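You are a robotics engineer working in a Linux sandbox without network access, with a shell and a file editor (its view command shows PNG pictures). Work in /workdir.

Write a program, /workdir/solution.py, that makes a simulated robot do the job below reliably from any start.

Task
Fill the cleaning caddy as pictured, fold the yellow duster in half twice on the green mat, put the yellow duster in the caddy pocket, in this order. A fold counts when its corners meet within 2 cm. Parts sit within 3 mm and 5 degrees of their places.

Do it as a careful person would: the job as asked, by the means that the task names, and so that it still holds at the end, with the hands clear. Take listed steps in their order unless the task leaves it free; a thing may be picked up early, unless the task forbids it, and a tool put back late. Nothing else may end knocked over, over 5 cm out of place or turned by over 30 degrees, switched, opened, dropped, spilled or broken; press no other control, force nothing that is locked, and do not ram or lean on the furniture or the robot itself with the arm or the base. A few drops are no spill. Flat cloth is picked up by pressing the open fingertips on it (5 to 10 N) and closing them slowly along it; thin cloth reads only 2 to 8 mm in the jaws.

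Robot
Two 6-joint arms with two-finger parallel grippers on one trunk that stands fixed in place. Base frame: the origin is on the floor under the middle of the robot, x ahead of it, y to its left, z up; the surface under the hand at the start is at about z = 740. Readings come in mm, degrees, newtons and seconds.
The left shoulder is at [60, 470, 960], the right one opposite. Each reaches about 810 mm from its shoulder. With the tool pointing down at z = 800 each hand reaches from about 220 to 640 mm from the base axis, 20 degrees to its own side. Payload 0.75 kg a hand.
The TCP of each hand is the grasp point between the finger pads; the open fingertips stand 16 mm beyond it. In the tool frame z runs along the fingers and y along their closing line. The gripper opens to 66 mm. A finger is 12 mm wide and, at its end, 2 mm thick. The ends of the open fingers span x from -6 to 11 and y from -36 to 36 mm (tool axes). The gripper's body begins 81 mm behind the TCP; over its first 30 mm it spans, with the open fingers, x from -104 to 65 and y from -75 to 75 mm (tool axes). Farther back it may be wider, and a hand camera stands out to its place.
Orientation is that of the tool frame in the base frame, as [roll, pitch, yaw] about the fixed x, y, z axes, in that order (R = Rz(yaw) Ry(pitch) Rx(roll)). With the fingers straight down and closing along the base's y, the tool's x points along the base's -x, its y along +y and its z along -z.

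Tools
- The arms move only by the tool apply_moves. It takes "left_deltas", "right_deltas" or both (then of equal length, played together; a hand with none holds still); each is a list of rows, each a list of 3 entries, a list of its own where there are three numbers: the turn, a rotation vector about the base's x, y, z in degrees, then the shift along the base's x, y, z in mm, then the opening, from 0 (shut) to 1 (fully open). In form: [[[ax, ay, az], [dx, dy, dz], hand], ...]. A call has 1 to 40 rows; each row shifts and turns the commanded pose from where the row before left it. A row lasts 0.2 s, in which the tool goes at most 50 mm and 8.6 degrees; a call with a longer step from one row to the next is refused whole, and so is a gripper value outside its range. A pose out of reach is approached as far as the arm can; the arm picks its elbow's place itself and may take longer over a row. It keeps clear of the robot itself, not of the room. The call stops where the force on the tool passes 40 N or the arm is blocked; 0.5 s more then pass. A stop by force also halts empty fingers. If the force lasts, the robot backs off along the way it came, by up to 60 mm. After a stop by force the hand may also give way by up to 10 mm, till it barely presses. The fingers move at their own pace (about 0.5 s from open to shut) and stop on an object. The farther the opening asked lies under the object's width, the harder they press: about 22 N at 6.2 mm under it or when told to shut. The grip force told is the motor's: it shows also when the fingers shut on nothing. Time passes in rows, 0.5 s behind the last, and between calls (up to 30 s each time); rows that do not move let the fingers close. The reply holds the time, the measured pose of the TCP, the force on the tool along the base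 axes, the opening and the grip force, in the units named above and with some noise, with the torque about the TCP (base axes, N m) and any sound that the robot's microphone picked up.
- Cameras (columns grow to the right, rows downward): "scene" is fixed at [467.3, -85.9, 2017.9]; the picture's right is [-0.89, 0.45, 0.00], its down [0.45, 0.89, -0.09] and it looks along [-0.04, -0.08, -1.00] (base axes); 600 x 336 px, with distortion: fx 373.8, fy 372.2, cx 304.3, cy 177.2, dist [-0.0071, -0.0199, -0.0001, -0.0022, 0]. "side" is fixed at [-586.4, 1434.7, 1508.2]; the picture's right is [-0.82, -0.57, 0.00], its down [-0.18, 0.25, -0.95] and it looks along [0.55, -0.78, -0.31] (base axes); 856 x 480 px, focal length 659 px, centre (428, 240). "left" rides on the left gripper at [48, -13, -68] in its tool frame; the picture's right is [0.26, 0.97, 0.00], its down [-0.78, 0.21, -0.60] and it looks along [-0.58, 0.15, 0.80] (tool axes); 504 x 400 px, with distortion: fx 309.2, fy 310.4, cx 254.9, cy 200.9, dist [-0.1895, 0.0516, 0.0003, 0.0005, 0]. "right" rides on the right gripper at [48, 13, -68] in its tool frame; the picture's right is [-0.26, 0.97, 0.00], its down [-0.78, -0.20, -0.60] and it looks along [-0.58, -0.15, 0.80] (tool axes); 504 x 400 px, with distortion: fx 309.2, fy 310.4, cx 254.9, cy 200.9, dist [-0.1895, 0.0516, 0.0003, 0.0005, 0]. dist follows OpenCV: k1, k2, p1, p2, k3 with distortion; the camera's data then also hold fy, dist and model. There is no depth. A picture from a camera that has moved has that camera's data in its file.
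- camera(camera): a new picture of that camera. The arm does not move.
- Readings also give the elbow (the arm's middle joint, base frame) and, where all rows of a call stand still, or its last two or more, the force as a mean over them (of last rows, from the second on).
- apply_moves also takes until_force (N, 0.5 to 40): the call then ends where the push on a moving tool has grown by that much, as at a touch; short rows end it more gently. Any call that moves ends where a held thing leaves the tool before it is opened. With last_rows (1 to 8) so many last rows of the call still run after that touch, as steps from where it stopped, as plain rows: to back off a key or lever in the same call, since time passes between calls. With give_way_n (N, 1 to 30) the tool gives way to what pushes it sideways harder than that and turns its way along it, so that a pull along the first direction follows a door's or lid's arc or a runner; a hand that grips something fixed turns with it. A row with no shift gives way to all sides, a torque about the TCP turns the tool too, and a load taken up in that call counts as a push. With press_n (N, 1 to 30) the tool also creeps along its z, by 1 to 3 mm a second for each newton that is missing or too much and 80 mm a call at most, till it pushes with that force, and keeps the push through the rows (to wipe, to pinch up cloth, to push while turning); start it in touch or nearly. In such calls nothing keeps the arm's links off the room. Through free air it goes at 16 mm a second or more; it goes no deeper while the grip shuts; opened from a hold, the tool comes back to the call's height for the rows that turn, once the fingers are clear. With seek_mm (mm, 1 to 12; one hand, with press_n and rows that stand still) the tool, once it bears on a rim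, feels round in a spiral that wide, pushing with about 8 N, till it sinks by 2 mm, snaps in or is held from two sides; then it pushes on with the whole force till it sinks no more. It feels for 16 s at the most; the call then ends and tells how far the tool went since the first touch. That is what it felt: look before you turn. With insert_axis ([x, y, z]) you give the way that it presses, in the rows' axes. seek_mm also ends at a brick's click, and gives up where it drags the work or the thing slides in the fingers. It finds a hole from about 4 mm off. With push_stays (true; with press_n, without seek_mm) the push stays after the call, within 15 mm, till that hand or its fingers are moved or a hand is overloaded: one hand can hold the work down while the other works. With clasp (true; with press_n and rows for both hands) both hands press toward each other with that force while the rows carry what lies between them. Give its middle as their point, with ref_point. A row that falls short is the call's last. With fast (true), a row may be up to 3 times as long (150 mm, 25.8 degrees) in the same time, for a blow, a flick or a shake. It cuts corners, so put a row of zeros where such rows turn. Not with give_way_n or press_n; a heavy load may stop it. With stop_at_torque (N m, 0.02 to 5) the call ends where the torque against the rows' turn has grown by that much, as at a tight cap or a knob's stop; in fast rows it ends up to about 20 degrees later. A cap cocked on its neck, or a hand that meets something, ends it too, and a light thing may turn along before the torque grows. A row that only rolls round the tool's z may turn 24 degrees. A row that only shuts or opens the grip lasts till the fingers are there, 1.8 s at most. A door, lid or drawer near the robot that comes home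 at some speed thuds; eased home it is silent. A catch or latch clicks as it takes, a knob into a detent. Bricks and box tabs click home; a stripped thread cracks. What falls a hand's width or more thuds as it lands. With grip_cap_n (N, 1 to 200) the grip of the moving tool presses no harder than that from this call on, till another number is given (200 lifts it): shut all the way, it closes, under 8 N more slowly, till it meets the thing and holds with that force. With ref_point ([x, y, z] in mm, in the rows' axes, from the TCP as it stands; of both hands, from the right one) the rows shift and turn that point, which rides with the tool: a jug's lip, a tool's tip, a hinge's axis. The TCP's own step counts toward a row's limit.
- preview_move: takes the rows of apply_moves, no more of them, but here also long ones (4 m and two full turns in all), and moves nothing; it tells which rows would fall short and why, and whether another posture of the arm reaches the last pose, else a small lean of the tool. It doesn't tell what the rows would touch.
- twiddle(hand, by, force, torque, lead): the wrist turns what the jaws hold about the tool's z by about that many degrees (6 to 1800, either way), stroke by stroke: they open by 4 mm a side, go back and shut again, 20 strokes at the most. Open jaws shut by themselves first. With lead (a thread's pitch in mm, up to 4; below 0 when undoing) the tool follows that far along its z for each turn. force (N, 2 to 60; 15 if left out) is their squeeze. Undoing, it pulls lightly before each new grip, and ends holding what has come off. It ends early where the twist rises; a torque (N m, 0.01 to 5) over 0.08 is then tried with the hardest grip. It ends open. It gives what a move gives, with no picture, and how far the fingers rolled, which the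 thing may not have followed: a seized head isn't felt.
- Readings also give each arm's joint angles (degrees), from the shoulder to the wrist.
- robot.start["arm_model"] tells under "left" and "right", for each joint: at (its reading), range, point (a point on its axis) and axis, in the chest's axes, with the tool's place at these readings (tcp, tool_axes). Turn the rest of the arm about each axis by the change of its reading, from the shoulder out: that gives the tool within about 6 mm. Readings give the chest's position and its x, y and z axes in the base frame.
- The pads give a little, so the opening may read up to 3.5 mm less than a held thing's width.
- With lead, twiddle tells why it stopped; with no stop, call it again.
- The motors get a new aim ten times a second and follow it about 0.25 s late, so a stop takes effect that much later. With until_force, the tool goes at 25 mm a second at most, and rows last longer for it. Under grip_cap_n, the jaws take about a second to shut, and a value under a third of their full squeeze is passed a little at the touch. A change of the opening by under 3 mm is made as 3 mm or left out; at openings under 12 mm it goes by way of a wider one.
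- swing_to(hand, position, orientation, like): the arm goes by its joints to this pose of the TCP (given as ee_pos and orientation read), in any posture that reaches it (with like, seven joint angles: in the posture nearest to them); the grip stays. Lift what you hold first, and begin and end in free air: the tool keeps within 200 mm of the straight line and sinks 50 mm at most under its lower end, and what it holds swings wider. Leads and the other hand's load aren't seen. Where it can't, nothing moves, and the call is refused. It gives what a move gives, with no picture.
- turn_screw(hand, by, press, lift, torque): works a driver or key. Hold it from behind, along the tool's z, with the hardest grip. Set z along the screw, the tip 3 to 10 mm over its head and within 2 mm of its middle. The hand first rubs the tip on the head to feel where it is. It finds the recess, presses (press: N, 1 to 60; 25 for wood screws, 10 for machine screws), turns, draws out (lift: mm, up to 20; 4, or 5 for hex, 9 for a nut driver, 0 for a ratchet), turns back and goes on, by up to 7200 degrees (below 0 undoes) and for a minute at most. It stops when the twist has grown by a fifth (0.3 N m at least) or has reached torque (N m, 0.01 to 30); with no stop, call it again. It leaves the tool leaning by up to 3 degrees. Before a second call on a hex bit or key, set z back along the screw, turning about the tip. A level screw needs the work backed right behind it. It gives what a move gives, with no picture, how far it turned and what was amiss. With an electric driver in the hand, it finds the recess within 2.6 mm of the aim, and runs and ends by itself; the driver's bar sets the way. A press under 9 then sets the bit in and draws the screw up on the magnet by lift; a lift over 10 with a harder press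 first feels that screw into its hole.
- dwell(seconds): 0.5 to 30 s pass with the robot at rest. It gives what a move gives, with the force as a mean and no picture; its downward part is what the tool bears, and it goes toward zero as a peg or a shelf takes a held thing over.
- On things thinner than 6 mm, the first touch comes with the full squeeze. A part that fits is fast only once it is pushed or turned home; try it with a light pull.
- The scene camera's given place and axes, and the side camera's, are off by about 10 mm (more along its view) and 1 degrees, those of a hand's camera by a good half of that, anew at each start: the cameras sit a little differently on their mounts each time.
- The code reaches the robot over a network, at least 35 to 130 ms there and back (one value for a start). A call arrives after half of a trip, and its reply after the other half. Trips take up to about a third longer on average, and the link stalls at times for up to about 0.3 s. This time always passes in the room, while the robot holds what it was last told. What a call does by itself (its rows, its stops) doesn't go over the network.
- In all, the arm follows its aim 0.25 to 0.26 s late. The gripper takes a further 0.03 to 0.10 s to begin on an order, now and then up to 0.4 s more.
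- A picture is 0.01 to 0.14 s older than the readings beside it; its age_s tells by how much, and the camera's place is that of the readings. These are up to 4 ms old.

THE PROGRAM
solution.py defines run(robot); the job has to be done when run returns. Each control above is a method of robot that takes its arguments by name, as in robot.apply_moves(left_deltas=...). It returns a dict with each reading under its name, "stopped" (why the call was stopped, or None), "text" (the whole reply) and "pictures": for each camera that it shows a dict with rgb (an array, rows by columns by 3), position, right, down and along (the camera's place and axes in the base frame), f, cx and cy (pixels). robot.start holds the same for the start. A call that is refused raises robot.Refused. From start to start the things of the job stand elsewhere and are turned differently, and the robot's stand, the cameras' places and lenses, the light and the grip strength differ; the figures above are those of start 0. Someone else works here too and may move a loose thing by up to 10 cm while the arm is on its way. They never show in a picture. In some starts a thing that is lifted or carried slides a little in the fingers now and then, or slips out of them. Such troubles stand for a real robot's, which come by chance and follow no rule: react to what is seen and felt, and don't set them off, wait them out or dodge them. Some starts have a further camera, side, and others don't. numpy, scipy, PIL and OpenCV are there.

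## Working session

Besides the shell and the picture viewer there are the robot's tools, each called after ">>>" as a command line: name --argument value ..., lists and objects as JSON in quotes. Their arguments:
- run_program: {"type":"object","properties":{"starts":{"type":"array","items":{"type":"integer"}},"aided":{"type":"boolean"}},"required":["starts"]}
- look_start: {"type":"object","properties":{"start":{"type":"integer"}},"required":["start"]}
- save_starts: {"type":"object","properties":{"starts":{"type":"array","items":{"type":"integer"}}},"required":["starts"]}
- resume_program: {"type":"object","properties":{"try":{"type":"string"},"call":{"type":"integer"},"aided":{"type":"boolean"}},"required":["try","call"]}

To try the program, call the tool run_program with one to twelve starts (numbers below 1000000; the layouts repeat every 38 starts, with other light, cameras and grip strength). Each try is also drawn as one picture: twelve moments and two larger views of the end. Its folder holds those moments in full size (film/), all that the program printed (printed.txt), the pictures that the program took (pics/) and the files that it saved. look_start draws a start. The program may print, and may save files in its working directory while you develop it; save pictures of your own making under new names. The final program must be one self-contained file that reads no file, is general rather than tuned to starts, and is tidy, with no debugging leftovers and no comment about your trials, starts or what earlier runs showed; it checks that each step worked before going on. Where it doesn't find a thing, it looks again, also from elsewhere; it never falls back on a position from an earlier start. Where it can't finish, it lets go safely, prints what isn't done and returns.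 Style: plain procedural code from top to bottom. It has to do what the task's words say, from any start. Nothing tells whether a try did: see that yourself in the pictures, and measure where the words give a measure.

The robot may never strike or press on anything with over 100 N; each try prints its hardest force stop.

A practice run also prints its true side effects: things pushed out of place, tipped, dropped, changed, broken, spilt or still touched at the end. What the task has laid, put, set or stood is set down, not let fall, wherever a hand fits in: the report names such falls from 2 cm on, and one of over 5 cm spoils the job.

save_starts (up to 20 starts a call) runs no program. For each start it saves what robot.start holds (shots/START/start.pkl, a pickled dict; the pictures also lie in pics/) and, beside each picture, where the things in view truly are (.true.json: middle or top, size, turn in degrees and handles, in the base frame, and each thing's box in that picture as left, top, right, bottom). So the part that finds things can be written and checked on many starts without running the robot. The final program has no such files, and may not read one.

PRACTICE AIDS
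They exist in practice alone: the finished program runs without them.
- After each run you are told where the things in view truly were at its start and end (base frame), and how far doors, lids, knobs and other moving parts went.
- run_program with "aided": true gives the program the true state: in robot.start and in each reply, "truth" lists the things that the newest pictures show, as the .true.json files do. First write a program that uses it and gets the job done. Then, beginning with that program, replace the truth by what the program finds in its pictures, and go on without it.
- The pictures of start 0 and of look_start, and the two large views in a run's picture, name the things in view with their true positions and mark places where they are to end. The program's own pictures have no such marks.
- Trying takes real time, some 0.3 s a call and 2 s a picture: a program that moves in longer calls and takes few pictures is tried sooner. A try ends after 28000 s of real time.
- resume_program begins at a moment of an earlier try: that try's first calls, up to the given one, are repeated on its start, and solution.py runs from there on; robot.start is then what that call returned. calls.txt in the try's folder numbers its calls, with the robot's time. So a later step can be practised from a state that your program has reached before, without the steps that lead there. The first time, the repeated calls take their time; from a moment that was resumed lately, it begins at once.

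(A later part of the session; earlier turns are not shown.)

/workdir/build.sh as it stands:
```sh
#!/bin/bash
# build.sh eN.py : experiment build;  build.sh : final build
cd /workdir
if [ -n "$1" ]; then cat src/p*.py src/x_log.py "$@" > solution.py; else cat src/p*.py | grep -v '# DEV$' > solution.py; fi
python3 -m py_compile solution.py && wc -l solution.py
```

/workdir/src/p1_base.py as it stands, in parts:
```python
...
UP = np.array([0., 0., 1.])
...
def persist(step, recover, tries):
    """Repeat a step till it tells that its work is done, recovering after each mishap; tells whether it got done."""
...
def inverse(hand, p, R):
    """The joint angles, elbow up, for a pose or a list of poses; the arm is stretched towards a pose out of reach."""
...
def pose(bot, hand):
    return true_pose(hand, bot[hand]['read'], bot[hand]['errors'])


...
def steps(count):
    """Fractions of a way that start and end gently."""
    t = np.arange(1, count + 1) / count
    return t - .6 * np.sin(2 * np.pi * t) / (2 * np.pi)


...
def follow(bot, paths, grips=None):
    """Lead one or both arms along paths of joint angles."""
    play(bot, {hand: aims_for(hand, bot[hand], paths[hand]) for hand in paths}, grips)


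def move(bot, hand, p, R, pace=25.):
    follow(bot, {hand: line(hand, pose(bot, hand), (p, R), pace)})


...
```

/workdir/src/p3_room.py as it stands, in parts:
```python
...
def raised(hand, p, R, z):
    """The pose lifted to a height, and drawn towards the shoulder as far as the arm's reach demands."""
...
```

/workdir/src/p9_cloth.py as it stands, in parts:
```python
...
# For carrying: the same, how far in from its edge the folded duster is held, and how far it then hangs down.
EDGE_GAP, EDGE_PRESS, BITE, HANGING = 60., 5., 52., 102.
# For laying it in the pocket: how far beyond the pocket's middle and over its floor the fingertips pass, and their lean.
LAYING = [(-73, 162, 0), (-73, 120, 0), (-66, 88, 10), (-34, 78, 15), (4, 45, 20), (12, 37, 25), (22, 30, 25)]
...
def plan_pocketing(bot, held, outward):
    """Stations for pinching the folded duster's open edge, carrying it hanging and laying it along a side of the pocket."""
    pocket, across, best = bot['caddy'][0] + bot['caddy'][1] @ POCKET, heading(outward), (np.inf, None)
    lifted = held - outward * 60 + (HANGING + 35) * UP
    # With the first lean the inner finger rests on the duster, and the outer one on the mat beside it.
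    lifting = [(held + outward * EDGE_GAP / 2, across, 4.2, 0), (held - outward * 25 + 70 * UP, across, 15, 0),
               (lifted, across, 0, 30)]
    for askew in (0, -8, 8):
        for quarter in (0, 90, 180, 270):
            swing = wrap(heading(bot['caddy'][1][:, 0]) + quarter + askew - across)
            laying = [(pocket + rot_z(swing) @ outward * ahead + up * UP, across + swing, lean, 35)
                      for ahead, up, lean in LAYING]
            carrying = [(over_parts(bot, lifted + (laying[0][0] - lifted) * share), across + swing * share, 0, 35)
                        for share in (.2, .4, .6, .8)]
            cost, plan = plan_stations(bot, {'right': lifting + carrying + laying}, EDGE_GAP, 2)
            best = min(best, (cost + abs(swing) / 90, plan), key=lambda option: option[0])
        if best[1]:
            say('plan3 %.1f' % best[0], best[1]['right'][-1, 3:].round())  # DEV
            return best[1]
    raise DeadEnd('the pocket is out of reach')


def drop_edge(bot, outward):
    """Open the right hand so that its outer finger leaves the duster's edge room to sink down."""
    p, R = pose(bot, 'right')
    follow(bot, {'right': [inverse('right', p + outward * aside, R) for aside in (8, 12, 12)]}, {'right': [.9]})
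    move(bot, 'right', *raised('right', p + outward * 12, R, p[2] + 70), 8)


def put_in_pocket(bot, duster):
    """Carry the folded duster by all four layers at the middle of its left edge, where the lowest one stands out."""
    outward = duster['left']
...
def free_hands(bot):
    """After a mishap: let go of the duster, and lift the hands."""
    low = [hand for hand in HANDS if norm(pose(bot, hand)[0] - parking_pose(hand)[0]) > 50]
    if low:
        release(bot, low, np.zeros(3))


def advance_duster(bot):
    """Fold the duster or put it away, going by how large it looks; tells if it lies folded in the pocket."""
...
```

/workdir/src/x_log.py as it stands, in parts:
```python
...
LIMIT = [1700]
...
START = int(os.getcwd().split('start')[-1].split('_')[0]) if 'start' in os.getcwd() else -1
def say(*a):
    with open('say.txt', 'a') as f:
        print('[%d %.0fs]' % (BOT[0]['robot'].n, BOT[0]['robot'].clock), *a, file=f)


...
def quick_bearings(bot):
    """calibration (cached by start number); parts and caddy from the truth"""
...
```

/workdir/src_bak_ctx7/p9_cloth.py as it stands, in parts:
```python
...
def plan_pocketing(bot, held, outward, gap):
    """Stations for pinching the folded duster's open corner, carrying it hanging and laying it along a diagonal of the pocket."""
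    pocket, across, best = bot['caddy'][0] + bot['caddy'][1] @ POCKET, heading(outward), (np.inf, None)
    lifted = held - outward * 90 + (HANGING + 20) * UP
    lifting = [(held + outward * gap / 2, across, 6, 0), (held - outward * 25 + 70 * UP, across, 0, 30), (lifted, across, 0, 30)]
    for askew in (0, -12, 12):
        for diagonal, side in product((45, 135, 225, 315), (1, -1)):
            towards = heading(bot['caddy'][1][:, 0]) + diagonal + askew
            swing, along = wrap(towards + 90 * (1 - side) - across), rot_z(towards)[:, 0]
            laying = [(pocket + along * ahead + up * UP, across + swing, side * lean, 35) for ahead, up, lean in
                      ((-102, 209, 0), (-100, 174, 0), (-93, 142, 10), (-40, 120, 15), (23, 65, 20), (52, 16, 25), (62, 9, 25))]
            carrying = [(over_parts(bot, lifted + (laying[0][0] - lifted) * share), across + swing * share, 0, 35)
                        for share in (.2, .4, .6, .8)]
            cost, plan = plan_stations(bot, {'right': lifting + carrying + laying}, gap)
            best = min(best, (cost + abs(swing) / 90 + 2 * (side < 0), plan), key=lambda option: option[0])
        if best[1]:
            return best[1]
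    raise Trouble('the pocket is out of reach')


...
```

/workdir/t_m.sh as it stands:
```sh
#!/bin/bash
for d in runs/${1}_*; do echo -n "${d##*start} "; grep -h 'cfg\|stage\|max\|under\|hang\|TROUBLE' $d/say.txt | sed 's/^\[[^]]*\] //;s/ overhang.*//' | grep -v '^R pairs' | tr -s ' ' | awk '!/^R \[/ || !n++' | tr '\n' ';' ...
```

```bash
cd /workdir && diff <(sed -n '/handling the duster/,/^def overhang/p' runs/064_start1/solution.py) <(sed -n '/handling the duster/,/^def overhang/p' runs/071_start9/solution.py) | cut -c1-190; ./t_m.sh 069 | cut -c1-220
```

```text
5d4
< CFG = {'left': 0, 'lat': 0, 'check': 1}  # DEV
9a9,10
> # For laying it in the pocket: how far beyond the pocket's middle and over its floor the fingertips pass, and their lean.
> LAYING = [(-73, 162, 0), (-73, 120, 0), (-66, 88, 10), (-34, 78, 15), (4, 45, 20), (12, 37, 25), (22, 30, 25)]
17c18
<     yellow = (red > .97) & (blue < .47) & (rgb[..., 0] > 60)
---
>     yellow = (red > .97) & (red < 1.65) & (blue < .47) & (rgb[..., 0] > 60)
61c62
<     Each course has one roll and one tilt; so many first stations stay upright."""
---
>     Each course has one roll and one tilt. So many first stations stay upright, by choice with the camera on the outer side."""
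113,114c114,115
< def lead(bot, plan, part=slice(None), pace=8.):
<     """Lead one or both hands, in step, along a rounded line through a part of their stations; after a stop, go on once."""
---
> def guide(bot, plan, part=slice(None), pace=8.):
>     """Guide one or both hands, in step, along a rounded line through a part of their stations; after a stop, go on once."""
213c214
<         cost, plan = plan_stations(bot, ways, PINCH_GAP)
---
>         plan = plan_stations(bot, ways, PINCH_GAP)[1]
215c216
<             say('plan %.1f room %.0f' % (cost, room_between(plan['left'], plan['right'])), *[plan[h][-1, 5:] for h in HANDS], *[plan[h][:, 4].astype(int) for h in HANDS])  # DEV
---
>             say('plan room %.0f' % (room_between(plan['left'], plan['right'])), *[plan[h][-1, 5:] for h in HANDS], *[plan[h][:, 4].astype(int) for h in HANDS])  # DEV
224,225c225,226
<     lead(bot, plan, slice(6), 9)
<     lead(bot, plan, slice(5, None), 7)
---
>     guide(bot, plan, slice(6), 9)
>     guide(bot, plan, slice(5, None), 7)
273,274c274,275
<             laying = [(pocket + rot_z(swing) @ outward * ahead + up * UP, across + swing, lean, 35) for ahead, up, lean in
<                       ((-73, 162, 0), (-73, 120, 0), (-66, 88, 10), (-34, 78, 15), (4, 45, 20), (12, 37, 25), (22, 30, 25))]
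---
>             laying = [(pocket + rot_z(swing) @ outward * ahead + up * UP, across + swing, lean, 35)
>                       for ahead, up, lean in LAYING]
293,297c294,296
<     """Carry the folded duster by all four layers at the middle of its near edge, so that they stay together."""
<     outward, middle = -duster['away'], duster['corners'][:2].mean(0)
<     if CFG['left']:  # DEV
<         outward, middle = duster['left'], duster['corners'][[0, 3]].mean(0) - CFG['lat'] * duster['away']  # DEV
<     held = at_height(edge_point(duster['outline'], middle, -outward, BITE), MAT_TOP + 3)
---
>     """Carry the folded duster by all four layers at the middle of its left edge, where the lowest one stands out."""
>     outward = duster['left']
>     held = at_height(edge_point(duster['outline'], duster['corners'][[0, 3]].mean(0), -outward, BITE), MAT_TOP + 3)
302c301
<     lead(bot, plan, slice(2))
---
>     guide(bot, plan, slice(2))
308,309c307,308
<     if bare < .15 and CFG['check']:
<         lead(bot, {'right': plan['right'][1::-1] + np.r_[6 * UP - 10 * outward, 0, 0, 0, 0]})
---
>     if bare < .15:
>         guide(bot, {'right': plan['right'][1::-1] + np.r_[6 * UP - 10 * outward, 0, 0, 0, 0]})
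312c311
<     lead(bot, plan, slice(1, 8), 10)
---
>     guide(bot, plan, slice(1, 8), 10)
315c314,315
<     lead(bot, plan, slice(7, None), 7)
---
>     guide(bot, plan, slice(7, None), 7)
>     say('pre', corner_report(bot))  # DEV
1020 cfg 0;R [10 13 7] [-4 -5 -7] z749 max 14;under 1.00 [81. 94. 99. 94.] 7.9;hang [12. 26. 32. 28.] 7.9;pre [-2 2 19] [ 4 -3 -14] z816 max 30;R3 [16 19 23] [ -5 -4 -19] z759 max 30;
1028 cfg 0;R [5 7 3] [-3 1 -3] z749 max 8;under 1.00 [63. 85. 80. 77.] 8.2;hang [-2. 18. 12. 7.] 8.2;pre [2 8 2] [-1 -4 -7] z804 max 19;R3 [18 19 15] [-19 -13 -13] z751 max 26;
1029 cfg 0;R [ 8 11 5] [-9 -6 -8] z749 max 13;under 0.00 [ 1. 93. 89. 74.] 8.8;TROUBLE the duster's lowest layer was not caught;under 1.00 [84. 86. 82. 81.] 7.7;hang [-135. 1. -149. -160.] 7.7;pre [-17 30 -10] [94 57 77]
1057 cfg 0;R [ 6 10 2] [-3 0 -4] z749 max 11;under 1.00 [ 74. 115. 86. 86.] 5.3;hang [ 7. 49. 17. 18.] 5.1;pre [ 3 12 8] [ -5 -7 -52] z820 max 57;R3 [ 10 14 -62] [ -12 -10 -111] z753 max 127;
168 cfg 0;R [ 5 11 6] [-5 2 -3] z749 max 11;under 0.81 [ 72. 105. 95. 86.] 5.0;hang [-2. 25. 24. 15.] 4.8;pre [-3 16 25] [ 3 -11 -41] z812 max 54;R3 [ 9 16 -68] [ -11 -8 -101] z753 max 125;
9 cfg 0;R [ 6 11 3] [-7 -2 -3] z749 max 12;under 1.00 [67. 81. 78. 74.] 7.4;hang [-7. 9. 6. 2.] 7.4;pre [-1 6 0] [2 3 2] z805 max 23;R3 [11 13 9] [-12 -7 -6] z751 max 16;
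1013 cfg 1;R [ 6 10 4] [-2 -2 -5] z749 max 11;under 1.00 [ 87. 107. 109. 92.] 4.2;hang [21. 29. 39. 27.] 4.2;pre [ 2 8 22] [ 6 3 -14] z817 max 29;R3 [14 18 17] [-14 -12 -14] z753 max 23;
1026 cfg 1;R [ 5 10 3] [-11 -6 -8] z752 max 15;under 1.00 [ 80. 111. 107. 97.] 4.6;hang [22. 35. 24. 32.] 4.5;pre [ 7 17 18] [ -3 -2 -18] z826 max 33;R3 [3 8 2] [-13 -12 -16] z757 max 17;
1030 cfg 1;R [5 9 7] [-3 -2 -9] z749 max 13;under 0.81 [ 89. 100. 101. 94.] 4.4;hang [23. 31. 34. 27.] 4.4;pre [ 6 15 25] [ -3 -7 -20] z817 max 34;R3 [24 29 29] [-23 -28 -30] z751 max 42;
1032 cfg 1;R [ 6 11 5] [-3 -5 -6] z749 max 12;under 1.00 [68. 88. 86. 83.] 6.7;hang [ 2. 24. 21. 19.] 6.7;pre [ 0 12 4] [4 3 6] z803 max 21;R3 [23 26 22] [-24 -24 -24] z751 max 35;
154 cfg 1;R [ 6 11 7] [-8 -4 -8] z749 max 13;under 1.00 [83. 99. 94. 92.] 5.1;hang [11. 33. 27. 25.] 5.1;pre [1 6 6] [10 15 12] z810 max 18;R3 [ 9 14 10] [-8 -5 -5] z752 max 16;
170 cfg 1;R [ 6 10 4] [-6 -2 -5] z750 max 10;under 1.00 [70. 95. 95. 91.] 6.4;hang [ 0. 26. 24. 21.] 6.2;pre [3 9 2] [3 4 5] z808 max 23;R3 [15 16 12] [-17 -12 -11] z753 max 23;
```

```bash
cd /workdir && for f in runs/*/solution.py; do r=$(echo $f | cut -c6-8); [ "$r" = "$last" ] && continue; last=$r; grep -h -A1 "^def put_in_pocket\|^def pocket_duster\|^def stow" $f | grep '"""' | sed "s/^/$r/" | cut -c1-150; done | uniq -f1; grep -l -i "diagonal" e*.py
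```

```text
009    """Bring a part to its hole: with the right hand alone, or by way of a place that both hands reach."""
013    """Get a part into its hole, whatever mishaps there are on the way; tells whether that worked."""
034    """Carry the folded duster by all four corners, so that they stay together."""
035    """Get a part into its hole, whatever mishaps there are on the way; tells whether that worked."""
035    """Carry the folded duster by all four corners, so that they stay together."""
036    """Get a part into its hole, whatever mishaps there are on the way; tells whether that worked."""
036    """Carry the folded duster by all four corners, so that they stay together."""
037    """Get a part into its hole, whatever mishaps there are on the way; tells whether that worked."""
037    """Carry the folded duster by all four corners, so that they stay together."""
038    """Get a part into its hole, whatever mishaps there are on the way; tells whether that worked."""
038    """Carry the folded duster by all four corners, so that they stay together."""
039    """Get a part into its hole, whatever mishaps there are on the way; tells whether that worked."""
039    """Carry the folded duster by all four corners, so that they stay together."""
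040    """Get a part into its hole, whatever mishaps there are on the way; tells whether that worked."""
040    """Carry the folded duster by all four corners, so that they stay together."""
041    """Get a part into its hole, whatever mishaps there are on the way; tells whether that worked."""
041    """Carry the folded duster by all four corners, so that they stay together."""
042    """Get a part into its hole, whatever mishaps there are on the way; tells whether that worked."""
042    """Carry the folded duster by all four corners, so that they stay together."""
043    """Get a part into its hole, whatever mishaps there are on the way; tells whether that worked."""
043    """Carry the folded duster by all four corners, so that they stay together."""
044    """Get a part into its hole, whatever mishaps there are on the way; tells whether that worked."""
044    """Carry the folded duster by all four corners, so that they stay together."""
045    """Get a part into its hole, whatever mishaps there are on the way; tells whether that worked."""
045    """Carry the folded duster by all four corners, so that they stay together."""
058    """Carry the folded duster by all four layers at the middle of its near edge, so that they stay together."""
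069    """Carry the folded duster by all four layers at the middle of its left edge, where the lowest one stands out."""
```

```bash
cd /workdir && cp -r src src_bak_071 && python3 - <<'E'
s=open('src/p9_cloth.py').read()
s=s.replace("EDGE_GAP, EDGE_PRESS, BITE, HANGING = 60., 5., 52., 102.","EDGE_GAP, EDGE_PRESS, BITE, HANGING = 42., 5., 33., 121.")
s=s.replace("LAYING = [(-73, 162, 0), (-73, 120, 0), (-66, 88, 10), (-34, 78, 15), (4, 45, 20), (12, 37, 25), (22, 30, 25)]","LAYING = [(-73, 181, 0), (-73, 139, 0), (-64, 106, 15), (-26, 88, 30), (20, 48, 40), (33, 37, 45), (43, 30, 45)]")
s=s.replace("across, 4.2, 0)","across, 6, 0)").replace("held - outward * 60 + (HANGING","held - outward * 70 + (HANGING")
a=s.index("def drop_edge"); b=s.index("def put_in_pocket")
s=s[:a]+'''def drop_edge(bot, outward):
    """Open the right hand and draw its outer finger out from under the duster's edge."""
    p, R = pose(bot, 'right')
    drawn = outward * (BITE - 6) + 4 * UP
    follow(bot, {'right': [inverse('right', p + drawn * share, R) for share in np.r_[steps(6), 1, 1]]}, {'right': [.5]})
    move(bot, 'right', *raised('right', p + drawn + outward * 10, R, p[2] + 70), 8)


'''+s[b:]
s=s.replace("if bare < .15:","if bare < -1:")
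open('src/p9_cloth.py','w').write(s)
E
cat > e51.py <<'E'


def experiment(bot):
    LIMIT[0] = 400
    k = STARTS.index(START) % 2
    if k:
        LAYING[5:] = [(34, 33, 45), (45, 22, 45)]
    quick_bearings(bot)
    say('cfg', k)
    persist(lambda: advance_duster(bot), lambda: free_hands(bot), 4)


STARTS = [154, 168, 170, 9, 1026, 1028, 1032, 1057, 1013, 1020, 1030, 1029]
E
grep -n "^def steps" -A3 src/p1_base.py; ./build.sh e51.py
```

```text
208:def steps(count):
209-    """Fractions of a way that start and end gently."""
210-    t = np.arange(1, count + 1) / count
211-    return t - .6 * np.sin(2 * np.pi * t) / (2 * np.pi)
2251 solution.py
```

>>> run_program --starts '[154,168,170,9,1026,1028,1032,1057,1013,1020,1030,1029]' --aided true

```text
start 154: the program ran to its end; ended at 166 s after 51 calls; force stops 0; side effects: none; picture: runs/072_start154/film.png
truly, at the start (base frame, mm): cleaning caddy middle [475.0, -413.0, 753.0], turned 97.0 degrees; contact spray can middle [777.0, 230.0, 792.0], turned 134.0 degrees; key polish bottle middle [531.0, 404.0, 788.0], turned -45.0 degrees; swab tube middle [747.0, 389.0, 782.0], turned 0.0 degrees; key brush middle [536.0, 268.0, 786.0], turned 174.0 degrees; head cleaner bottle middle [594.0, 229.0, 775.0], turned -6.0 degrees; fader grease pot middle [611.0, 324.0, 763.0], turned 71.0 degrees; dust blower middle [357.0, 399.0, 794.0], turned 70.0 degrees; cleaning cassette box middle [460.0, 236.0, 773.0], turned -110.0 degrees; screen wipes pack middle [439.0, 324.0, 770.0], turned 158.0 degrees; yellow duster middle [511.0, -36.0, 743.0], its own corners [[354.0, 98.0, 743.0], [376.0, -182.0, 744.0], [659.0, -165.0, 743.0], [637.0, 115.0, 743.0]], 100% lying open; green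 mat top [510.0, -35.0, 742.0], turned -90.0 degrees; caddy pocket top [548.0, -404.0, 746.0], turned 97.0 degrees; yellow patch plug middle [393.0, 684.0, 745.0], turned -177.0 degrees; yellow patch plug middle [437.0, 684.0, 745.0], turned -176.0 degrees; yellow patch lead middle [415.0, 587.0, 742.0]
truly, at the end (base frame, mm): cleaning caddy middle [475.0, -413.0, 753.0], turned 97.0 degrees; contact spray can middle [777.0, 230.0, 792.0], turned 134.0 degrees; key polish bottle middle [531.0, 404.0, 788.0], turned -45.0 degrees; swab tube middle [747.0, 389.0, 782.0], turned 0.0 degrees; key brush middle [536.0, 268.0, 786.0], turned 174.0 degrees; head cleaner bottle middle [594.0, 229.0, 775.0], turned -6.0 degrees; fader grease pot middle [611.0, 324.0, 763.0], turned 71.0 degrees; dust blower middle [357.0, 399.0, 794.0], turned 70.0 degrees; cleaning cassette box middle [460.0, 236.0, 773.0], turned -110.0 degrees; screen wipes pack middle [439.0, 324.0, 770.0], turned 158.0 degrees; yellow duster middle [542.0, -403.0, 753.0], its own corners [[487.0, -331.0, 747.0], [475.0, -337.0, 751.0], [474.0, -337.0, 748.0], [479.0, -340.0, 747.0]], 27% lying open; green mat top [510.0, -35.0, 742.0], turned -90.0 degrees; caddy pocket top [548.0, -404.0, 746.0], turned 97.0 degrees; yellow patch plug middle [393.0, 684.0, 745.0], turned -177.0 degrees; yellow patch lead middle [415.0, 587.0, 742.0]; yellow patch plug middle [437.0, 684.0, 745.0], turned -176.0 degrees

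start 168: the program ran to its end; ended at 167 s after 48 calls; force stops 0; side effects: none; picture: runs/072_start168/film.png
truly, at the start (base frame, mm): cleaning caddy middle [643.0, -500.0, 753.0], turned 93.0 degrees; contact spray can middle [596.0, 102.0, 792.0], turned -62.0 degrees; key polish bottle middle [652.0, 298.0, 788.0], turned 128.0 degrees; swab tube middle [688.0, 204.0, 782.0], turned -22.0 degrees; key brush middle [485.0, 140.0, 786.0], turned -177.0 degrees; head cleaner bottle middle [680.0, 138.0, 775.0], turned 133.0 degrees; fader grease pot middle [395.0, 326.0, 763.0], turned 31.0 degrees; dust blower middle [574.0, 210.0, 794.0], turned -172.0 degrees; cleaning cassette box middle [422.0, 219.0, 773.0], turned -88.0 degrees; screen wipes pack middle [417.0, 117.0, 770.0], turned 65.0 degrees; yellow duster middle [511.0, -136.0, 743.0], its own corners [[354.0, -2.0, 743.0], [376.0, -282.0, 744.0], [659.0, -265.0, 743.0], [637.0, 15.0, 743.0]], 100% lying open; green mat top [510.0, -135.0, 742.0], turned -90.0 degrees; caddy pocket top [716.0, -496.0, 746.0], turned 93.0 degrees; yellow patch plug middle [393.0, 584.0, 745.0], turned -177.0 degrees; yellow patch plug middle [437.0, 584.0, 745.0], turned -176.0 degrees; modular synth middle [540.0, 755.0, 772.0], turned -90.0 degrees
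truly, at the end (base frame, mm): cleaning caddy middle [643.0, -500.0, 753.0], turned 93.0 degrees; contact spray can middle [596.0, 102.0, 792.0], turned -62.0 degrees; key polish bottle middle [652.0, 298.0, 788.0], turned 128.0 degrees; swab tube middle [688.0, 204.0, 782.0], turned -22.0 degrees; key brush middle [485.0, 140.0, 786.0], turned -177.0 degrees; head cleaner bottle middle [680.0, 138.0, 775.0], turned 133.0 degrees; fader grease pot middle [395.0, 326.0, 763.0], turned 31.0 degrees; dust blower middle [574.0, 210.0, 794.0], turned -172.0 degrees; cleaning cassette box middle [422.0, 219.0, 773.0], turned -88.0 degrees; screen wipes pack middle [417.0, 117.0, 770.0], turned 65.0 degrees; yellow duster middle [731.0, -487.0, 756.0], its own corners [[678.0, -429.0, 747.0], [656.0, -434.0, 750.0], [657.0, -434.0, 747.0], [668.0, -432.0, 747.0]], 24% lying open; green mat top [510.0, -135.0, 742.0], turned -90.0 degrees; caddy pocket top [716.0, -496.0, 746.0], turned 93.0 degrees; yellow patch plug middle [393.0, 584.0, 745.0], turned -177.0 degrees; yellow patch plug middle [437.0, 584.0, 745.0], turned -176.0 degrees; yellow patch lead middle [415.0, 487.0, 742.0]

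start 170: the program ran to its end; ended at 159 s after 44 calls; force stops 0; side effects: none; picture: runs/072_start170/film.png
truly, at the start (base frame, mm): cleaning caddy middle [494.0, -403.0, 754.0], turned -173.0 degrees; contact spray can middle [699.0, 207.0, 792.0], turned -84.0 degrees; key polish bottle middle [694.0, 271.0, 788.0], turned -34.0 degrees; swab tube middle [631.0, 362.0, 782.0], turned -159.0 degrees; key brush middle [514.0, 349.0, 786.0], turned -107.0 degrees; head cleaner bottle middle [459.0, 350.0, 775.0], turned -42.0 degrees; fader grease pot middle [371.0, 222.0, 763.0], turned 136.0 degrees; dust blower middle [486.0, 217.0, 794.0], turned -28.0 degrees; cleaning cassette box middle [312.0, 327.0, 773.0], turned -48.0 degrees; screen wipes pack middle [600.0, 292.0, 770.0], turned 99.0 degrees; yellow duster middle [461.0, -36.0, 743.0], its own corners [[304.0, 98.0, 743.0], [326.0, -182.0, 744.0], [609.0, -165.0, 743.0], [587.0, 115.0, 743.0]], 100% lying open; green mat top [460.0, -35.0, 742.0], turned -90.0 degrees; caddy pocket top [485.0, -330.0, 747.0], turned -173.0 degrees; caddy leaflet middle [745.0, -44.0, 873.0], turned -91.0 degrees; orange patch lead middle [455.0, 512.0, 742.0]; purple patch lead middle [545.0, 512.0, 742.0]
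truly, at the end (base frame, mm): cleaning caddy middle [494.0, -403.0, 754.0], turned -173.0 degrees; contact spray can middle [699.0, 207.0, 792.0], turned -84.0 degrees; key polish bottle middle [694.0, 271.0, 788.0], turned -34.0 degrees; swab tube middle [631.0, 362.0, 782.0], turned -159.0 degrees; key brush middle [514.0, 349.0, 786.0], turned -107.0 degrees; head cleaner bottle middle [459.0, 350.0, 775.0], turned -42.0 degrees; fader grease pot middle [371.0, 222.0, 763.0], turned 136.0 degrees; dust blower middle [486.0, 217.0, 794.0], turned -28.0 degrees; cleaning cassette box middle [312.0, 327.0, 773.0], turned -48.0 degrees; screen wipes pack middle [600.0, 292.0, 770.0], turned 99.0 degrees; yellow duster middle [482.0, -334.0, 760.0], its own corners [[545.0, -268.0, 749.0], [424.0, -252.0, 751.0], [422.0, -252.0, 749.0], [482.0, -285.0, 749.0]], 28% lying open; green mat top [460.0, -35.0, 742.0], turned -90.0 degrees; caddy pocket top [485.0, -330.0, 747.0], turned -173.0 degrees; yellow patch plug middle [343.0, 684.0, 745.0], turned -177.0 degrees; yellow patch lead middle [365.0, 587.0, 742.0]; yellow patch plug middle [387.0, 684.0, 745.0], turned -176.0 degrees

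start 9: the program ran to its end; ended at 164 s after 52 calls; force stops 0; side effects: none; picture: runs/072_start9/film.png
truly, at the start (base frame, mm): cleaning caddy middle [548.0, -442.0, 753.0], turned 100.0 degrees; contact spray can middle [321.0, 179.0, 792.0], turned 97.0 degrees; key polish bottle middle [556.0, 334.0, 788.0], turned 69.0 degrees; swab tube middle [721.0, 346.0, 782.0], turned -73.0 degrees; key brush middle [720.0, 283.0, 786.0], turned -155.0 degrees; head cleaner bottle middle [601.0, 258.0, 775.0], turned 149.0 degrees; fader grease pot middle [306.0, 303.0, 763.0], turned 7.0 degrees; dust blower middle [519.0, 171.0, 794.0], turned -111.0 degrees; cleaning cassette box middle [453.0, 266.0, 773.0], turned -44.0 degrees; screen wipes pack middle [298.0, 122.0, 771.0], turned -138.0 degrees; yellow duster middle [438.0, -76.0, 743.0], its own corners [[281.0, 58.0, 743.0], [303.0, -223.0, 744.0], [587.0, -204.0, 743.0], [564.0, 76.0, 743.0]], 100% lying open; green mat top [460.0, -85.0, 742.0], turned -90.0 degrees; caddy pocket top [621.0, -429.0, 746.0], turned 100.0 degrees; yellow patch plug middle [343.0, 634.0, 745.0], turned -177.0 degrees; yellow patch plug middle [387.0, 634.0, 745.0], turned -176.0 degrees; modular synth middle [490.0, 805.0, 772.0], turned -90.0 degrees
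truly, at the end (base frame, mm): cleaning caddy middle [548.0, -442.0, 753.0], turned 100.0 degrees; contact spray can middle [321.0, 179.0, 792.0], turned 97.0 degrees; key polish bottle middle [556.0, 334.0, 788.0], turned 69.0 degrees; swab tube middle [721.0, 346.0, 782.0], turned -73.0 degrees; key brush middle [720.0, 283.0, 786.0], turned -155.0 degrees; head cleaner bottle middle [601.0, 258.0, 775.0], turned 149.0 degrees; fader grease pot middle [306.0, 303.0, 763.0], turned 7.0 degrees; dust blower middle [519.0, 171.0, 794.0], turned -111.0 degrees; cleaning cassette box middle [453.0, 266.0, 773.0], turned -44.0 degrees; screen wipes pack middle [298.0, 122.0, 771.0], turned -138.0 degrees; yellow duster middle [629.0, -429.0, 760.0], its own corners [[586.0, -477.0, 750.0], [554.0, -359.0, 748.0], [549.0, -365.0, 747.0], [562.0, -372.0, 747.0]], 25% lying open; green mat top [460.0, -85.0, 742.0], turned -90.0 degrees; caddy pocket top [621.0, -429.0, 746.0], turned 100.0 degrees; yellow patch plug middle [343.0, 634.0, 745.0], turned -177.0 degrees; yellow patch plug middle [387.0, 634.0, 745.0], turned -176.0 degrees; yellow patch lead middle [365.0, 537.0, 742.0]

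start 1026: the program ran to its end; ended at 173 s after 47 calls; force stops 0; side effects: none; picture: runs/072_start1026/film.png
truly, at the start (base frame, mm): cleaning caddy middle [496.0, -529.0, 753.0], turned -92.0 degrees; contact spray can middle [306.0, 272.0, 792.0], turned -56.0 degrees; key polish bottle middle [548.0, 134.0, 788.0], turned 142.0 degrees; swab tube middle [579.0, 216.0, 782.0], turned -48.0 degrees; key brush middle [475.0, 73.0, 786.0], turned -59.0 degrees; head cleaner bottle middle [617.0, 140.0, 775.0], turned -5.0 degrees; fader grease pot middle [309.0, 60.0, 763.0], turned -157.0 degrees; dust blower middle [489.0, 254.0, 794.0], turned -165.0 degrees; cleaning cassette box middle [459.0, 160.0, 773.0], turned -109.0 degrees; screen wipes pack middle [415.0, 66.0, 770.0], turned -98.0 degrees; yellow duster middle [414.0, -217.0, 743.0], its own corners [[252.0, -90.0, 743.0], [285.0, -369.0, 744.0], [567.0, -340.0, 743.0], [534.0, -61.0, 743.0]], 100% lying open; green mat top [410.0, -185.0, 742.0], turned -90.0 degrees; caddy pocket top [423.0, -527.0, 746.0], turned -92.0 degrees; modular synth middle [440.0, 705.0, 772.0], turned -90.0 degrees; yellow patch plug middle [337.0, 534.0, 745.0], turned -176.0 degrees; yellow patch plug middle [293.0, 534.0, 745.0], turned -177.0 degrees
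truly, at the end (base frame, mm): cleaning caddy middle [496.0, -529.0, 753.0], turned -92.0 degrees; contact spray can middle [306.0, 272.0, 792.0], turned -56.0 degrees; key polish bottle middle [548.0, 134.0, 788.0], turned 142.0 degrees; swab tube middle [579.0, 216.0, 782.0], turned -48.0 degrees; key brush middle [475.0, 73.0, 786.0], turned -59.0 degrees; head cleaner bottle middle [617.0, 140.0, 775.0], turned -5.0 degrees; fader grease pot middle [309.0, 60.0, 763.0], turned -157.0 degrees; dust blower middle [489.0, 254.0, 794.0], turned -165.0 degrees; cleaning cassette box middle [459.0, 160.0, 773.0], turned -109.0 degrees; screen wipes pack middle [407.0, 81.0, 770.0], turned -93.0 degrees; yellow duster middle [429.0, -520.0, 755.0], its own corners [[399.0, -440.0, 757.0], [368.0, -451.0, 756.0], [363.0, -448.0, 751.0], [377.0, -458.0, 753.0]], 27% lying open; green mat top [410.0, -185.0, 742.0], turned -90.0 degrees; caddy pocket top [423.0, -527.0, 746.0], turned -92.0 degrees; yellow patch plug middle [293.0, 534.0, 745.0], turned -177.0 degrees; yellow patch plug middle [337.0, 534.0, 745.0], turned -176.0 degrees; modular synth middle [440.0, 705.0, 772.0], turned -90.0 degrees

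start 1028: the program ran to its end; ended at 158 s after 54 calls; force stops 0; side effects: none; picture: runs/072_start1028/film.png
truly, at the start (base frame, mm): cleaning caddy middle [475.0, -413.0, 753.0], turned 97.0 degrees; contact spray can middle [777.0, 230.0, 792.0], turned 134.0 degrees; key polish bottle middle [531.0, 404.0, 788.0], turned -45.0 degrees; swab tube middle [747.0, 389.0, 782.0], turned 0.0 degrees; key brush middle [536.0, 268.0, 786.0], turned 174.0 degrees; head cleaner bottle middle [594.0, 229.0, 775.0], turned -6.0 degrees; fader grease pot middle [611.0, 324.0, 763.0], turned 71.0 degrees; dust blower middle [357.0, 399.0, 794.0], turned 70.0 degrees; cleaning cassette box middle [460.0, 236.0, 773.0], turned -110.0 degrees; screen wipes pack middle [439.0, 324.0, 770.0], turned 158.0 degrees; yellow duster middle [511.0, -36.0, 743.0], its own corners [[354.0, 98.0, 743.0], [376.0, -182.0, 744.0], [659.0, -165.0, 743.0], [637.0, 115.0, 743.0]], 100% lying open; green mat top [510.0, -35.0, 742.0], turned -90.0 degrees; caddy pocket top [548.0, -404.0, 746.0], turned 97.0 degrees; orange patch lead middle [505.0, 512.0, 742.0]
truly, at the end (base frame, mm): cleaning caddy middle [476.0, -411.0, 753.0], turned 98.0 degrees; contact spray can middle [777.0, 230.0, 792.0], turned 134.0 degrees; key polish bottle middle [531.0, 404.0, 788.0], turned -45.0 degrees; swab tube middle [747.0, 389.0, 782.0], turned 0.0 degrees; key brush middle [536.0, 268.0, 786.0], turned 174.0 degrees; head cleaner bottle middle [594.0, 229.0, 775.0], turned -6.0 degrees; fader grease pot middle [611.0, 324.0, 763.0], turned 71.0 degrees; dust blower middle [357.0, 399.0, 794.0], turned 70.0 degrees; cleaning cassette box middle [460.0,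 236.0, 773.0], turned -110.0 degrees; screen wipes pack middle [439.0, 324.0, 770.0], turned 158.0 degrees; yellow duster middle [551.0, -402.0, 756.0], its own corners [[572.0, -315.0, 747.0], [486.0, -332.0, 751.0], [482.0, -326.0, 748.0], [487.0, -333.0, 747.0]], 27% lying open; green mat top [510.0, -35.0, 742.0], turned -90.0 degrees; caddy pocket top [549.0, -401.0, 746.0], turned 98.0 degrees; yellow patch plug middle [393.0, 684.0, 745.0], turned -177.0 degrees; yellow patch lead middle [415.0, 587.0, 742.0]; yellow patch plug middle [437.0, 684.0, 745.0], turned -176.0 degrees

start 1032: the program ran to its end; ended at 159 s after 52 calls; force stops 0; side effects: none; picture: runs/072_start1032/film.png
truly, at the start (base frame, mm): cleaning caddy middle [464.0, -347.0, 753.0], turned -80.0 degrees; contact spray can middle [631.0, 370.0, 792.0], turned 12.0 degrees; key polish bottle middle [752.0, 305.0, 788.0], turned -61.0 degrees; swab tube middle [378.0, 331.0, 782.0], turned -53.0 degrees; key brush middle [497.0, 314.0, 786.0], turned -1.0 degrees; head cleaner bottle middle [391.0, 260.0, 775.0], turned -114.0 degrees; fader grease pot middle [303.0, 299.0, 763.0], turned 80.0 degrees; dust blower middle [585.0, 443.0, 794.0], turned -179.0 degrees; cleaning cassette box middle [438.0, 412.0, 773.0], turned -73.0 degrees; screen wipes pack middle [563.0, 325.0, 770.0], turned 84.0 degrees; yellow duster middle [449.0, 23.0, 743.0], its own corners [[302.0, 168.0, 743.0], [304.0, -113.0, 744.0], [587.0, -116.0, 743.0], [586.0, 164.0, 743.0]], 100% lying open; green mat top [460.0, 15.0, 742.0], turned -90.0 degrees; caddy pocket top [392.0, -360.0, 746.0], turned -80.0 degrees; orange patch lead middle [455.0, 562.0, 742.0]
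truly, at the end (base frame, mm): cleaning caddy middle [464.0, -347.0, 753.0], turned -80.0 degrees; contact spray can middle [631.0, 370.0, 792.0], turned 12.0 degrees; key polish bottle middle [752.0, 305.0, 788.0], turned -61.0 degrees; swab tube middle [378.0, 331.0, 782.0], turned -53.0 degrees; key brush middle [497.0, 314.0, 786.0], turned -1.0 degrees; head cleaner bottle middle [391.0, 260.0, 775.0], turned -114.0 degrees; fader grease pot middle [303.0, 299.0, 763.0], turned 80.0 degrees; dust blower middle [585.0, 443.0, 794.0], turned -179.0 degrees; cleaning cassette box middle [438.0, 412.0, 773.0], turned -73.0 degrees; screen wipes pack middle [563.0, 325.0, 770.0], turned 84.0 degrees; yellow duster middle [394.0, -356.0, 756.0], its own corners [[409.0, -275.0, 747.0], [327.0, -292.0, 752.0], [320.0, -287.0, 747.0], [332.0, -287.0, 747.0]], 26% lying open; green mat top [460.0, 15.0, 742.0], turned -90.0 degrees; caddy pocket top [392.0, -360.0, 746.0], turned -80.0 degrees; yellow patch lead middle [365.0, 637.0, 742.0]; orange patch lead middle [455.0, 562.0, 742.0]; purple patch lead middle [545.0, 562.0, 742.0]

start 1057: the program ran to its end; ended at 167 s after 50 calls; force stops 0; side effects: none; picture: runs/072_start1057/film.png
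truly, at the start (base frame, mm): cleaning caddy middle [511.0, -458.0, 753.0], turned 96.0 degrees; contact spray can middle [779.0, 224.0, 792.0], turned 89.0 degrees; key polish bottle middle [489.0, 215.0, 788.0], turned 144.0 degrees; swab tube middle [568.0, 187.0, 782.0], turned -85.0 degrees; key brush middle [575.0, 259.0, 786.0], turned -2.0 degrees; head cleaner bottle middle [391.0, 282.0, 775.0], turned 164.0 degrees; fader grease pot middle [303.0, 208.0, 763.0], turned 132.0 degrees; dust blower middle [703.0, 348.0, 794.0], turned -127.0 degrees; cleaning cassette box middle [464.0, 359.0, 773.0], turned -106.0 degrees; screen wipes pack middle [409.0, 194.0, 770.0], turned -88.0 degrees; yellow duster middle [444.0, -20.0, 743.0], its own corners [[287.0, 114.0, 743.0], [309.0, -166.0, 744.0], [592.0, -149.0, 743.0], [570.0, 131.0, 743.0]], 100% lying open; green mat top [460.0, -35.0, 742.0], turned -90.0 degrees; caddy pocket top [584.0, -451.0, 746.0], turned 96.0 degrees; yellow patch plug middle [343.0, 684.0, 745.0], turned -177.0 degrees; yellow patch plug middle [387.0, 684.0, 745.0], turned -176.0 degrees; yellow patch lead middle [365.0, 587.0, 742.0]
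truly, at the end (base frame, mm): cleaning caddy middle [511.0, -458.0, 753.0], turned 96.0 degrees; contact spray can middle [779.0, 224.0, 792.0], turned 89.0 degrees; key polish bottle middle [489.0, 215.0, 788.0], turned 144.0 degrees; swab tube middle [568.0, 187.0, 782.0], turned -85.0 degrees; key brush middle [575.0, 259.0, 786.0], turned -2.0 degrees; head cleaner bottle middle [391.0, 282.0, 775.0], turned 164.0 degrees; fader grease pot middle [303.0, 208.0, 763.0], turned 132.0 degrees; dust blower middle [703.0, 348.0, 794.0], turned -127.0 degrees; cleaning cassette box middle [464.0, 359.0, 773.0], turned -106.0 degrees; screen wipes pack middle [409.0, 194.0, 770.0], turned -88.0 degrees; yellow duster middle [587.0, -449.0, 755.0], its own corners [[525.0, -387.0, 747.0], [521.0, -382.0, 752.0], [524.0, -381.0, 750.0], [529.0, -387.0, 748.0]], 25% lying open; green mat top [460.0, -35.0, 742.0], turned -90.0 degrees; caddy pocket top [584.0, -451.0, 746.0], turned 96.0 degrees; yellow patch plug middle [343.0, 684.0, 745.0], turned -177.0 degrees; yellow patch lead middle [365.0, 587.0, 742.0]; yellow patch plug middle [387.0, 684.0, 745.0], turned -176.0 degrees

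start 1013: the program ran to its end; ended at 156 s after 45 calls; force stops 0; side effects: none; picture: runs/072_start1013/film.png
truly, at the start (base frame, mm): cleaning caddy middle [457.0, -351.0, 753.0], turned -86.0 degrees; contact spray can middle [427.0, 279.0, 792.0], turned 131.0 degrees; key polish bottle middle [557.0, 435.0, 788.0], turned 116.0 degrees; swab tube middle [473.0, 352.0, 782.0], turned -149.0 degrees; key brush middle [659.0, 313.0, 786.0], turned -10.0 degrees; head cleaner bottle middle [732.0, 371.0, 775.0], turned -66.0 degrees; fader grease pot middle [599.0, 293.0, 763.0], turned -95.0 degrees; dust blower middle [498.0, 279.0, 794.0], turned -48.0 degrees; cleaning cassette box middle [350.0, 383.0, 773.0], turned -75.0 degrees; screen wipes pack middle [316.0, 279.0, 770.0], turned -15.0 degrees; yellow duster middle [448.0, -10.0, 743.0], its own corners [[298.0, 131.0, 743.0], [306.0, -150.0, 744.0], [590.0, -146.0, 743.0], [581.0, 135.0, 743.0]], 100% lying open; green mat top [460.0, 15.0, 742.0], turned -90.0 degrees; caddy pocket top [384.0, -356.0, 746.0], turned -86.0 degrees; orange patch lead middle [455.0, 562.0, 742.0]; purple patch lead middle [545.0, 562.0, 742.0]; caddy leaflet middle [744.0, 15.0, 873.0], turned -90.0 degrees
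truly, at the end (base frame, mm): cleaning caddy middle [457.0, -351.0, 753.0], turned -86.0 degrees; contact spray can middle [427.0, 279.0, 792.0], turned 131.0 degrees; key polish bottle middle [557.0, 435.0, 788.0], turned 116.0 degrees; swab tube middle [473.0, 352.0, 782.0], turned -149.0 degrees; key brush middle [659.0, 313.0, 786.0], turned -10.0 degrees; head cleaner bottle middle [732.0, 371.0, 775.0], turned -66.0 degrees; fader grease pot middle [599.0, 293.0, 763.0], turned -95.0 degrees; dust blower middle [498.0, 279.0, 794.0], turned -48.0 degrees; cleaning cassette box middle [350.0, 383.0, 773.0], turned -75.0 degrees; screen wipes pack middle [316.0, 279.0, 770.0], turned -15.0 degrees; yellow duster middle [389.0, -363.0, 761.0], its own corners [[344.0, -388.0, 750.0], [320.0, -290.0, 750.0], [325.0, -284.0, 747.0], [352.0, -305.0, 747.0]], 25% lying open; green mat top [460.0, 15.0, 742.0], turned -90.0 degrees; caddy pocket top [384.0, -356.0, 746.0], turned -86.0 degrees; yellow patch lead middle [365.0, 637.0, 742.0]; yellow patch plug middle [343.0, 734.0, 745.0], turned -177.0 degrees; yellow patch plug middle [387.0, 734.0, 745.0], turned -176.0 degrees

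start 1020: the program ran to its end; ended at 163 s after 46 calls; force stops 0; side effects: none; picture: runs/072_start1020/film.png
truly, at the start (base frame, mm): cleaning caddy middle [469.0, -414.0, 753.0], turned -69.0 degrees; contact spray can middle [512.0, 405.0, 792.0], turned 49.0 degrees; key polish bottle middle [549.0, 244.0, 788.0], turned -20.0 degrees; swab tube middle [291.0, 359.0, 782.0], turned -171.0 degrees; key brush middle [348.0, 298.0, 786.0], turned 113.0 degrees; head cleaner bottle middle [578.0, 183.0, 775.0], turned -117.0 degrees; fader grease pot middle [471.0, 219.0, 763.0], turned -130.0 degrees; dust blower middle [670.0, 279.0, 794.0], turned -149.0 degrees; cleaning cassette box middle [423.0, 338.0, 773.0], turned -114.0 degrees; screen wipes pack middle [601.0, 388.0, 770.0], turned 96.0 degrees; yellow duster middle [456.0, -16.0, 743.0], its own corners [[287.0, 103.0, 743.0], [336.0, -174.0, 744.0], [616.0, -130.0, 743.0], [567.0, 146.0, 743.0]], 100% lying open; green mat top [460.0, -35.0, 742.0], turned -90.0 degrees; caddy pocket top [401.0, -441.0, 746.0], turned -69.0 degrees; modular synth middle [490.0, 855.0, 772.0], turned -90.0 degrees; yellow patch plug middle [387.0, 684.0, 745.0], turned -176.0 degrees; yellow patch plug middle [343.0, 684.0, 745.0], turned -177.0 degrees
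truly, at the end (base frame, mm): cleaning caddy middle [468.0, -412.0, 753.0], turned -69.0 degrees; contact spray can middle [512.0, 405.0, 792.0], turned 49.0 degrees; key polish bottle middle [549.0, 244.0, 788.0], turned -20.0 degrees; swab tube middle [291.0, 359.0, 782.0], turned -171.0 degrees; key brush middle [348.0, 298.0, 786.0], turned 113.0 degrees; head cleaner bottle middle [578.0, 183.0, 775.0], turned -117.0 degrees; fader grease pot middle [471.0, 219.0, 763.0], turned -130.0 degrees; dust blower middle [670.0, 279.0, 794.0], turned -149.0 degrees; cleaning cassette box middle [423.0, 338.0, 773.0], turned -114.0 degrees; screen wipes pack middle [601.0, 388.0, 770.0], turned 96.0 degrees; yellow duster middle [401.0, -436.0, 754.0], its own corners [[326.0, -388.0, 747.0], [323.0, -389.0, 750.0], [321.0, -390.0, 747.0], [336.0, -408.0, 749.0]], 27% lying open; green mat top [460.0, -35.0, 742.0], turned -90.0 degrees; caddy pocket top [399.0, -439.0, 746.0], turned -69.0 degrees; yellow patch plug middle [343.0, 684.0, 745.0], turned -177.0 degrees; yellow patch lead middle [365.0, 587.0, 742.0]; yellow patch plug middle [387.0, 684.0, 745.0], turned -176.0 degrees

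start 1030: the program ran to its end; ended at 169 s after 52 calls; force stops 0; side effects: none; picture: runs/072_start1030/film.png
truly, at the start (base frame, mm): cleaning caddy middle [506.0, -346.0, 753.0], turned -80.0 degrees; contact spray can middle [547.0, 263.0, 792.0], turned 139.0 degrees; key polish bottle middle [698.0, 427.0, 788.0], turned -55.0 degrees; swab tube middle [631.0, 353.0, 782.0], turned -105.0 degrees; key brush middle [330.0, 244.0, 786.0], turned 56.0 degrees; head cleaner bottle middle [282.0, 333.0, 775.0], turned -39.0 degrees; fader grease pot middle [353.0, 305.0, 763.0], turned 107.0 degrees; dust blower middle [612.0, 463.0, 794.0], turned -40.0 degrees; cleaning cassette box middle [405.0, 398.0, 773.0], turned -111.0 degrees; screen wipes pack middle [467.0, 275.0, 770.0], turned 78.0 degrees; yellow duster middle [481.0, 18.0, 743.0], its own corners [[319.0, 145.0, 743.0], [352.0, -134.0, 744.0], [635.0, -105.0, 743.0], [601.0, 174.0, 743.0]], 100% lying open; green mat top [460.0, 15.0, 742.0], turned -90.0 degrees; caddy pocket top [434.0, -359.0, 746.0], turned -80.0 degrees; yellow patch plug middle [343.0, 734.0, 745.0], turned -177.0 degrees; yellow patch plug middle [387.0, 734.0, 745.0], turned -176.0 degrees; yellow patch lead middle [365.0, 637.0, 742.0]
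truly, at the end (base frame, mm): cleaning caddy middle [506.0, -346.0, 753.0], turned -80.0 degrees; contact spray can middle [547.0, 263.0, 792.0], turned 139.0 degrees; key polish bottle middle [698.0, 427.0, 788.0], turned -55.0 degrees; swab tube middle [631.0, 353.0, 782.0], turned -105.0 degrees; key brush middle [330.0, 244.0, 786.0], turned 56.0 degrees; head cleaner bottle middle [282.0, 333.0, 775.0], turned -39.0 degrees; fader grease pot middle [353.0, 305.0, 763.0], turned 107.0 degrees; dust blower middle [612.0, 463.0, 794.0], turned -40.0 degrees; cleaning cassette box middle [405.0, 398.0, 773.0], turned -111.0 degrees; screen wipes pack middle [467.0, 275.0, 770.0], turned 78.0 degrees; yellow duster middle [433.0, -350.0, 752.0], its own corners [[375.0, -274.0, 747.0], [361.0, -294.0, 754.0], [359.0, -291.0, 748.0], [363.0, -292.0, 747.0]], 28% lying open; green mat top [460.0, 15.0, 742.0], turned -90.0 degrees; caddy pocket top [434.0, -359.0, 746.0], turned -80.0 degrees; yellow patch lead middle [365.0, 637.0, 742.0]; yellow patch plug middle [387.0, 734.0, 745.0], turned -176.0 degrees; orange patch plug middle [433.0, 659.0, 745.0], turned -177.0 degrees

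start 1029: the program ran to its end; ended at 163 s after 45 calls; force stops 0; side effects: none; picture: runs/072_start1029/film.png
truly, at the start (base frame, mm): cleaning caddy middle [471.0, -455.0, 753.0], turned 103.0 degrees; contact spray can middle [559.0, 207.0, 792.0], turned -19.0 degrees; key polish bottle middle [347.0, 202.0, 788.0], turned 78.0 degrees; swab tube middle [651.0, 319.0, 782.0], turned 174.0 degrees; key brush middle [601.0, 141.0, 786.0], turned 38.0 degrees; head cleaner bottle middle [280.0, 218.0, 775.0], turned 117.0 degrees; fader grease pot middle [336.0, 336.0, 763.0], turned -179.0 degrees; dust blower middle [642.0, 230.0, 794.0], turned -72.0 degrees; cleaning cassette box middle [528.0, 308.0, 773.0], turned -57.0 degrees; screen wipes pack middle [411.0, 190.0, 770.0], turned -113.0 degrees; yellow duster middle [470.0, -66.0, 743.0], its own corners [[320.0, 75.0, 743.0], [328.0, -206.0, 744.0], [612.0, -202.0, 743.0], [603.0, 79.0, 743.0]], 100% lying open; green mat top [460.0, -85.0, 742.0], turned -90.0 degrees; caddy pocket top [543.0, -438.0, 746.0], turned 103.0 degrees; modular synth middle [490.0, 805.0, 772.0], turned -90.0 degrees; yellow patch plug middle [387.0, 634.0, 745.0], turned -176.0 degrees; yellow patch plug middle [343.0, 634.0, 745.0], turned -177.0 degrees
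truly, at the end (base frame, mm): cleaning caddy middle [471.0, -455.0, 753.0], turned 103.0 degrees; contact spray can middle [559.0, 207.0, 792.0], turned -19.0 degrees; key polish bottle middle [347.0, 202.0, 788.0], turned 78.0 degrees; swab tube middle [651.0, 319.0, 782.0], turned 174.0 degrees; key brush middle [601.0, 141.0, 786.0], turned 38.0 degrees; head cleaner bottle middle [280.0, 218.0, 775.0], turned 117.0 degrees; fader grease pot middle [336.0, 336.0, 763.0], turned -179.0 degrees; dust blower middle [642.0, 230.0, 794.0], turned -72.0 degrees; cleaning cassette box middle [528.0, 308.0, 773.0], turned -57.0 degrees; screen wipes pack middle [411.0, 190.0, 770.0], turned -113.0 degrees; yellow duster middle [545.0, -430.0, 754.0], its own corners [[488.0, -364.0, 751.0], [469.0, -379.0, 754.0], [465.0, -380.0, 747.0], [478.0, -377.0, 748.0]], 27% lying open; green mat top [460.0, -85.0, 742.0], turned -90.0 degrees; caddy pocket top [543.0, -438.0, 746.0], turned 103.0 degrees; yellow patch plug middle [343.0, 634.0, 745.0], turned -177.0 degrees; yellow patch plug middle [387.0, 634.0, 745.0], turned -176.0 degrees; yellow patch lead middle [365.0, 537.0, 742.0]
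```

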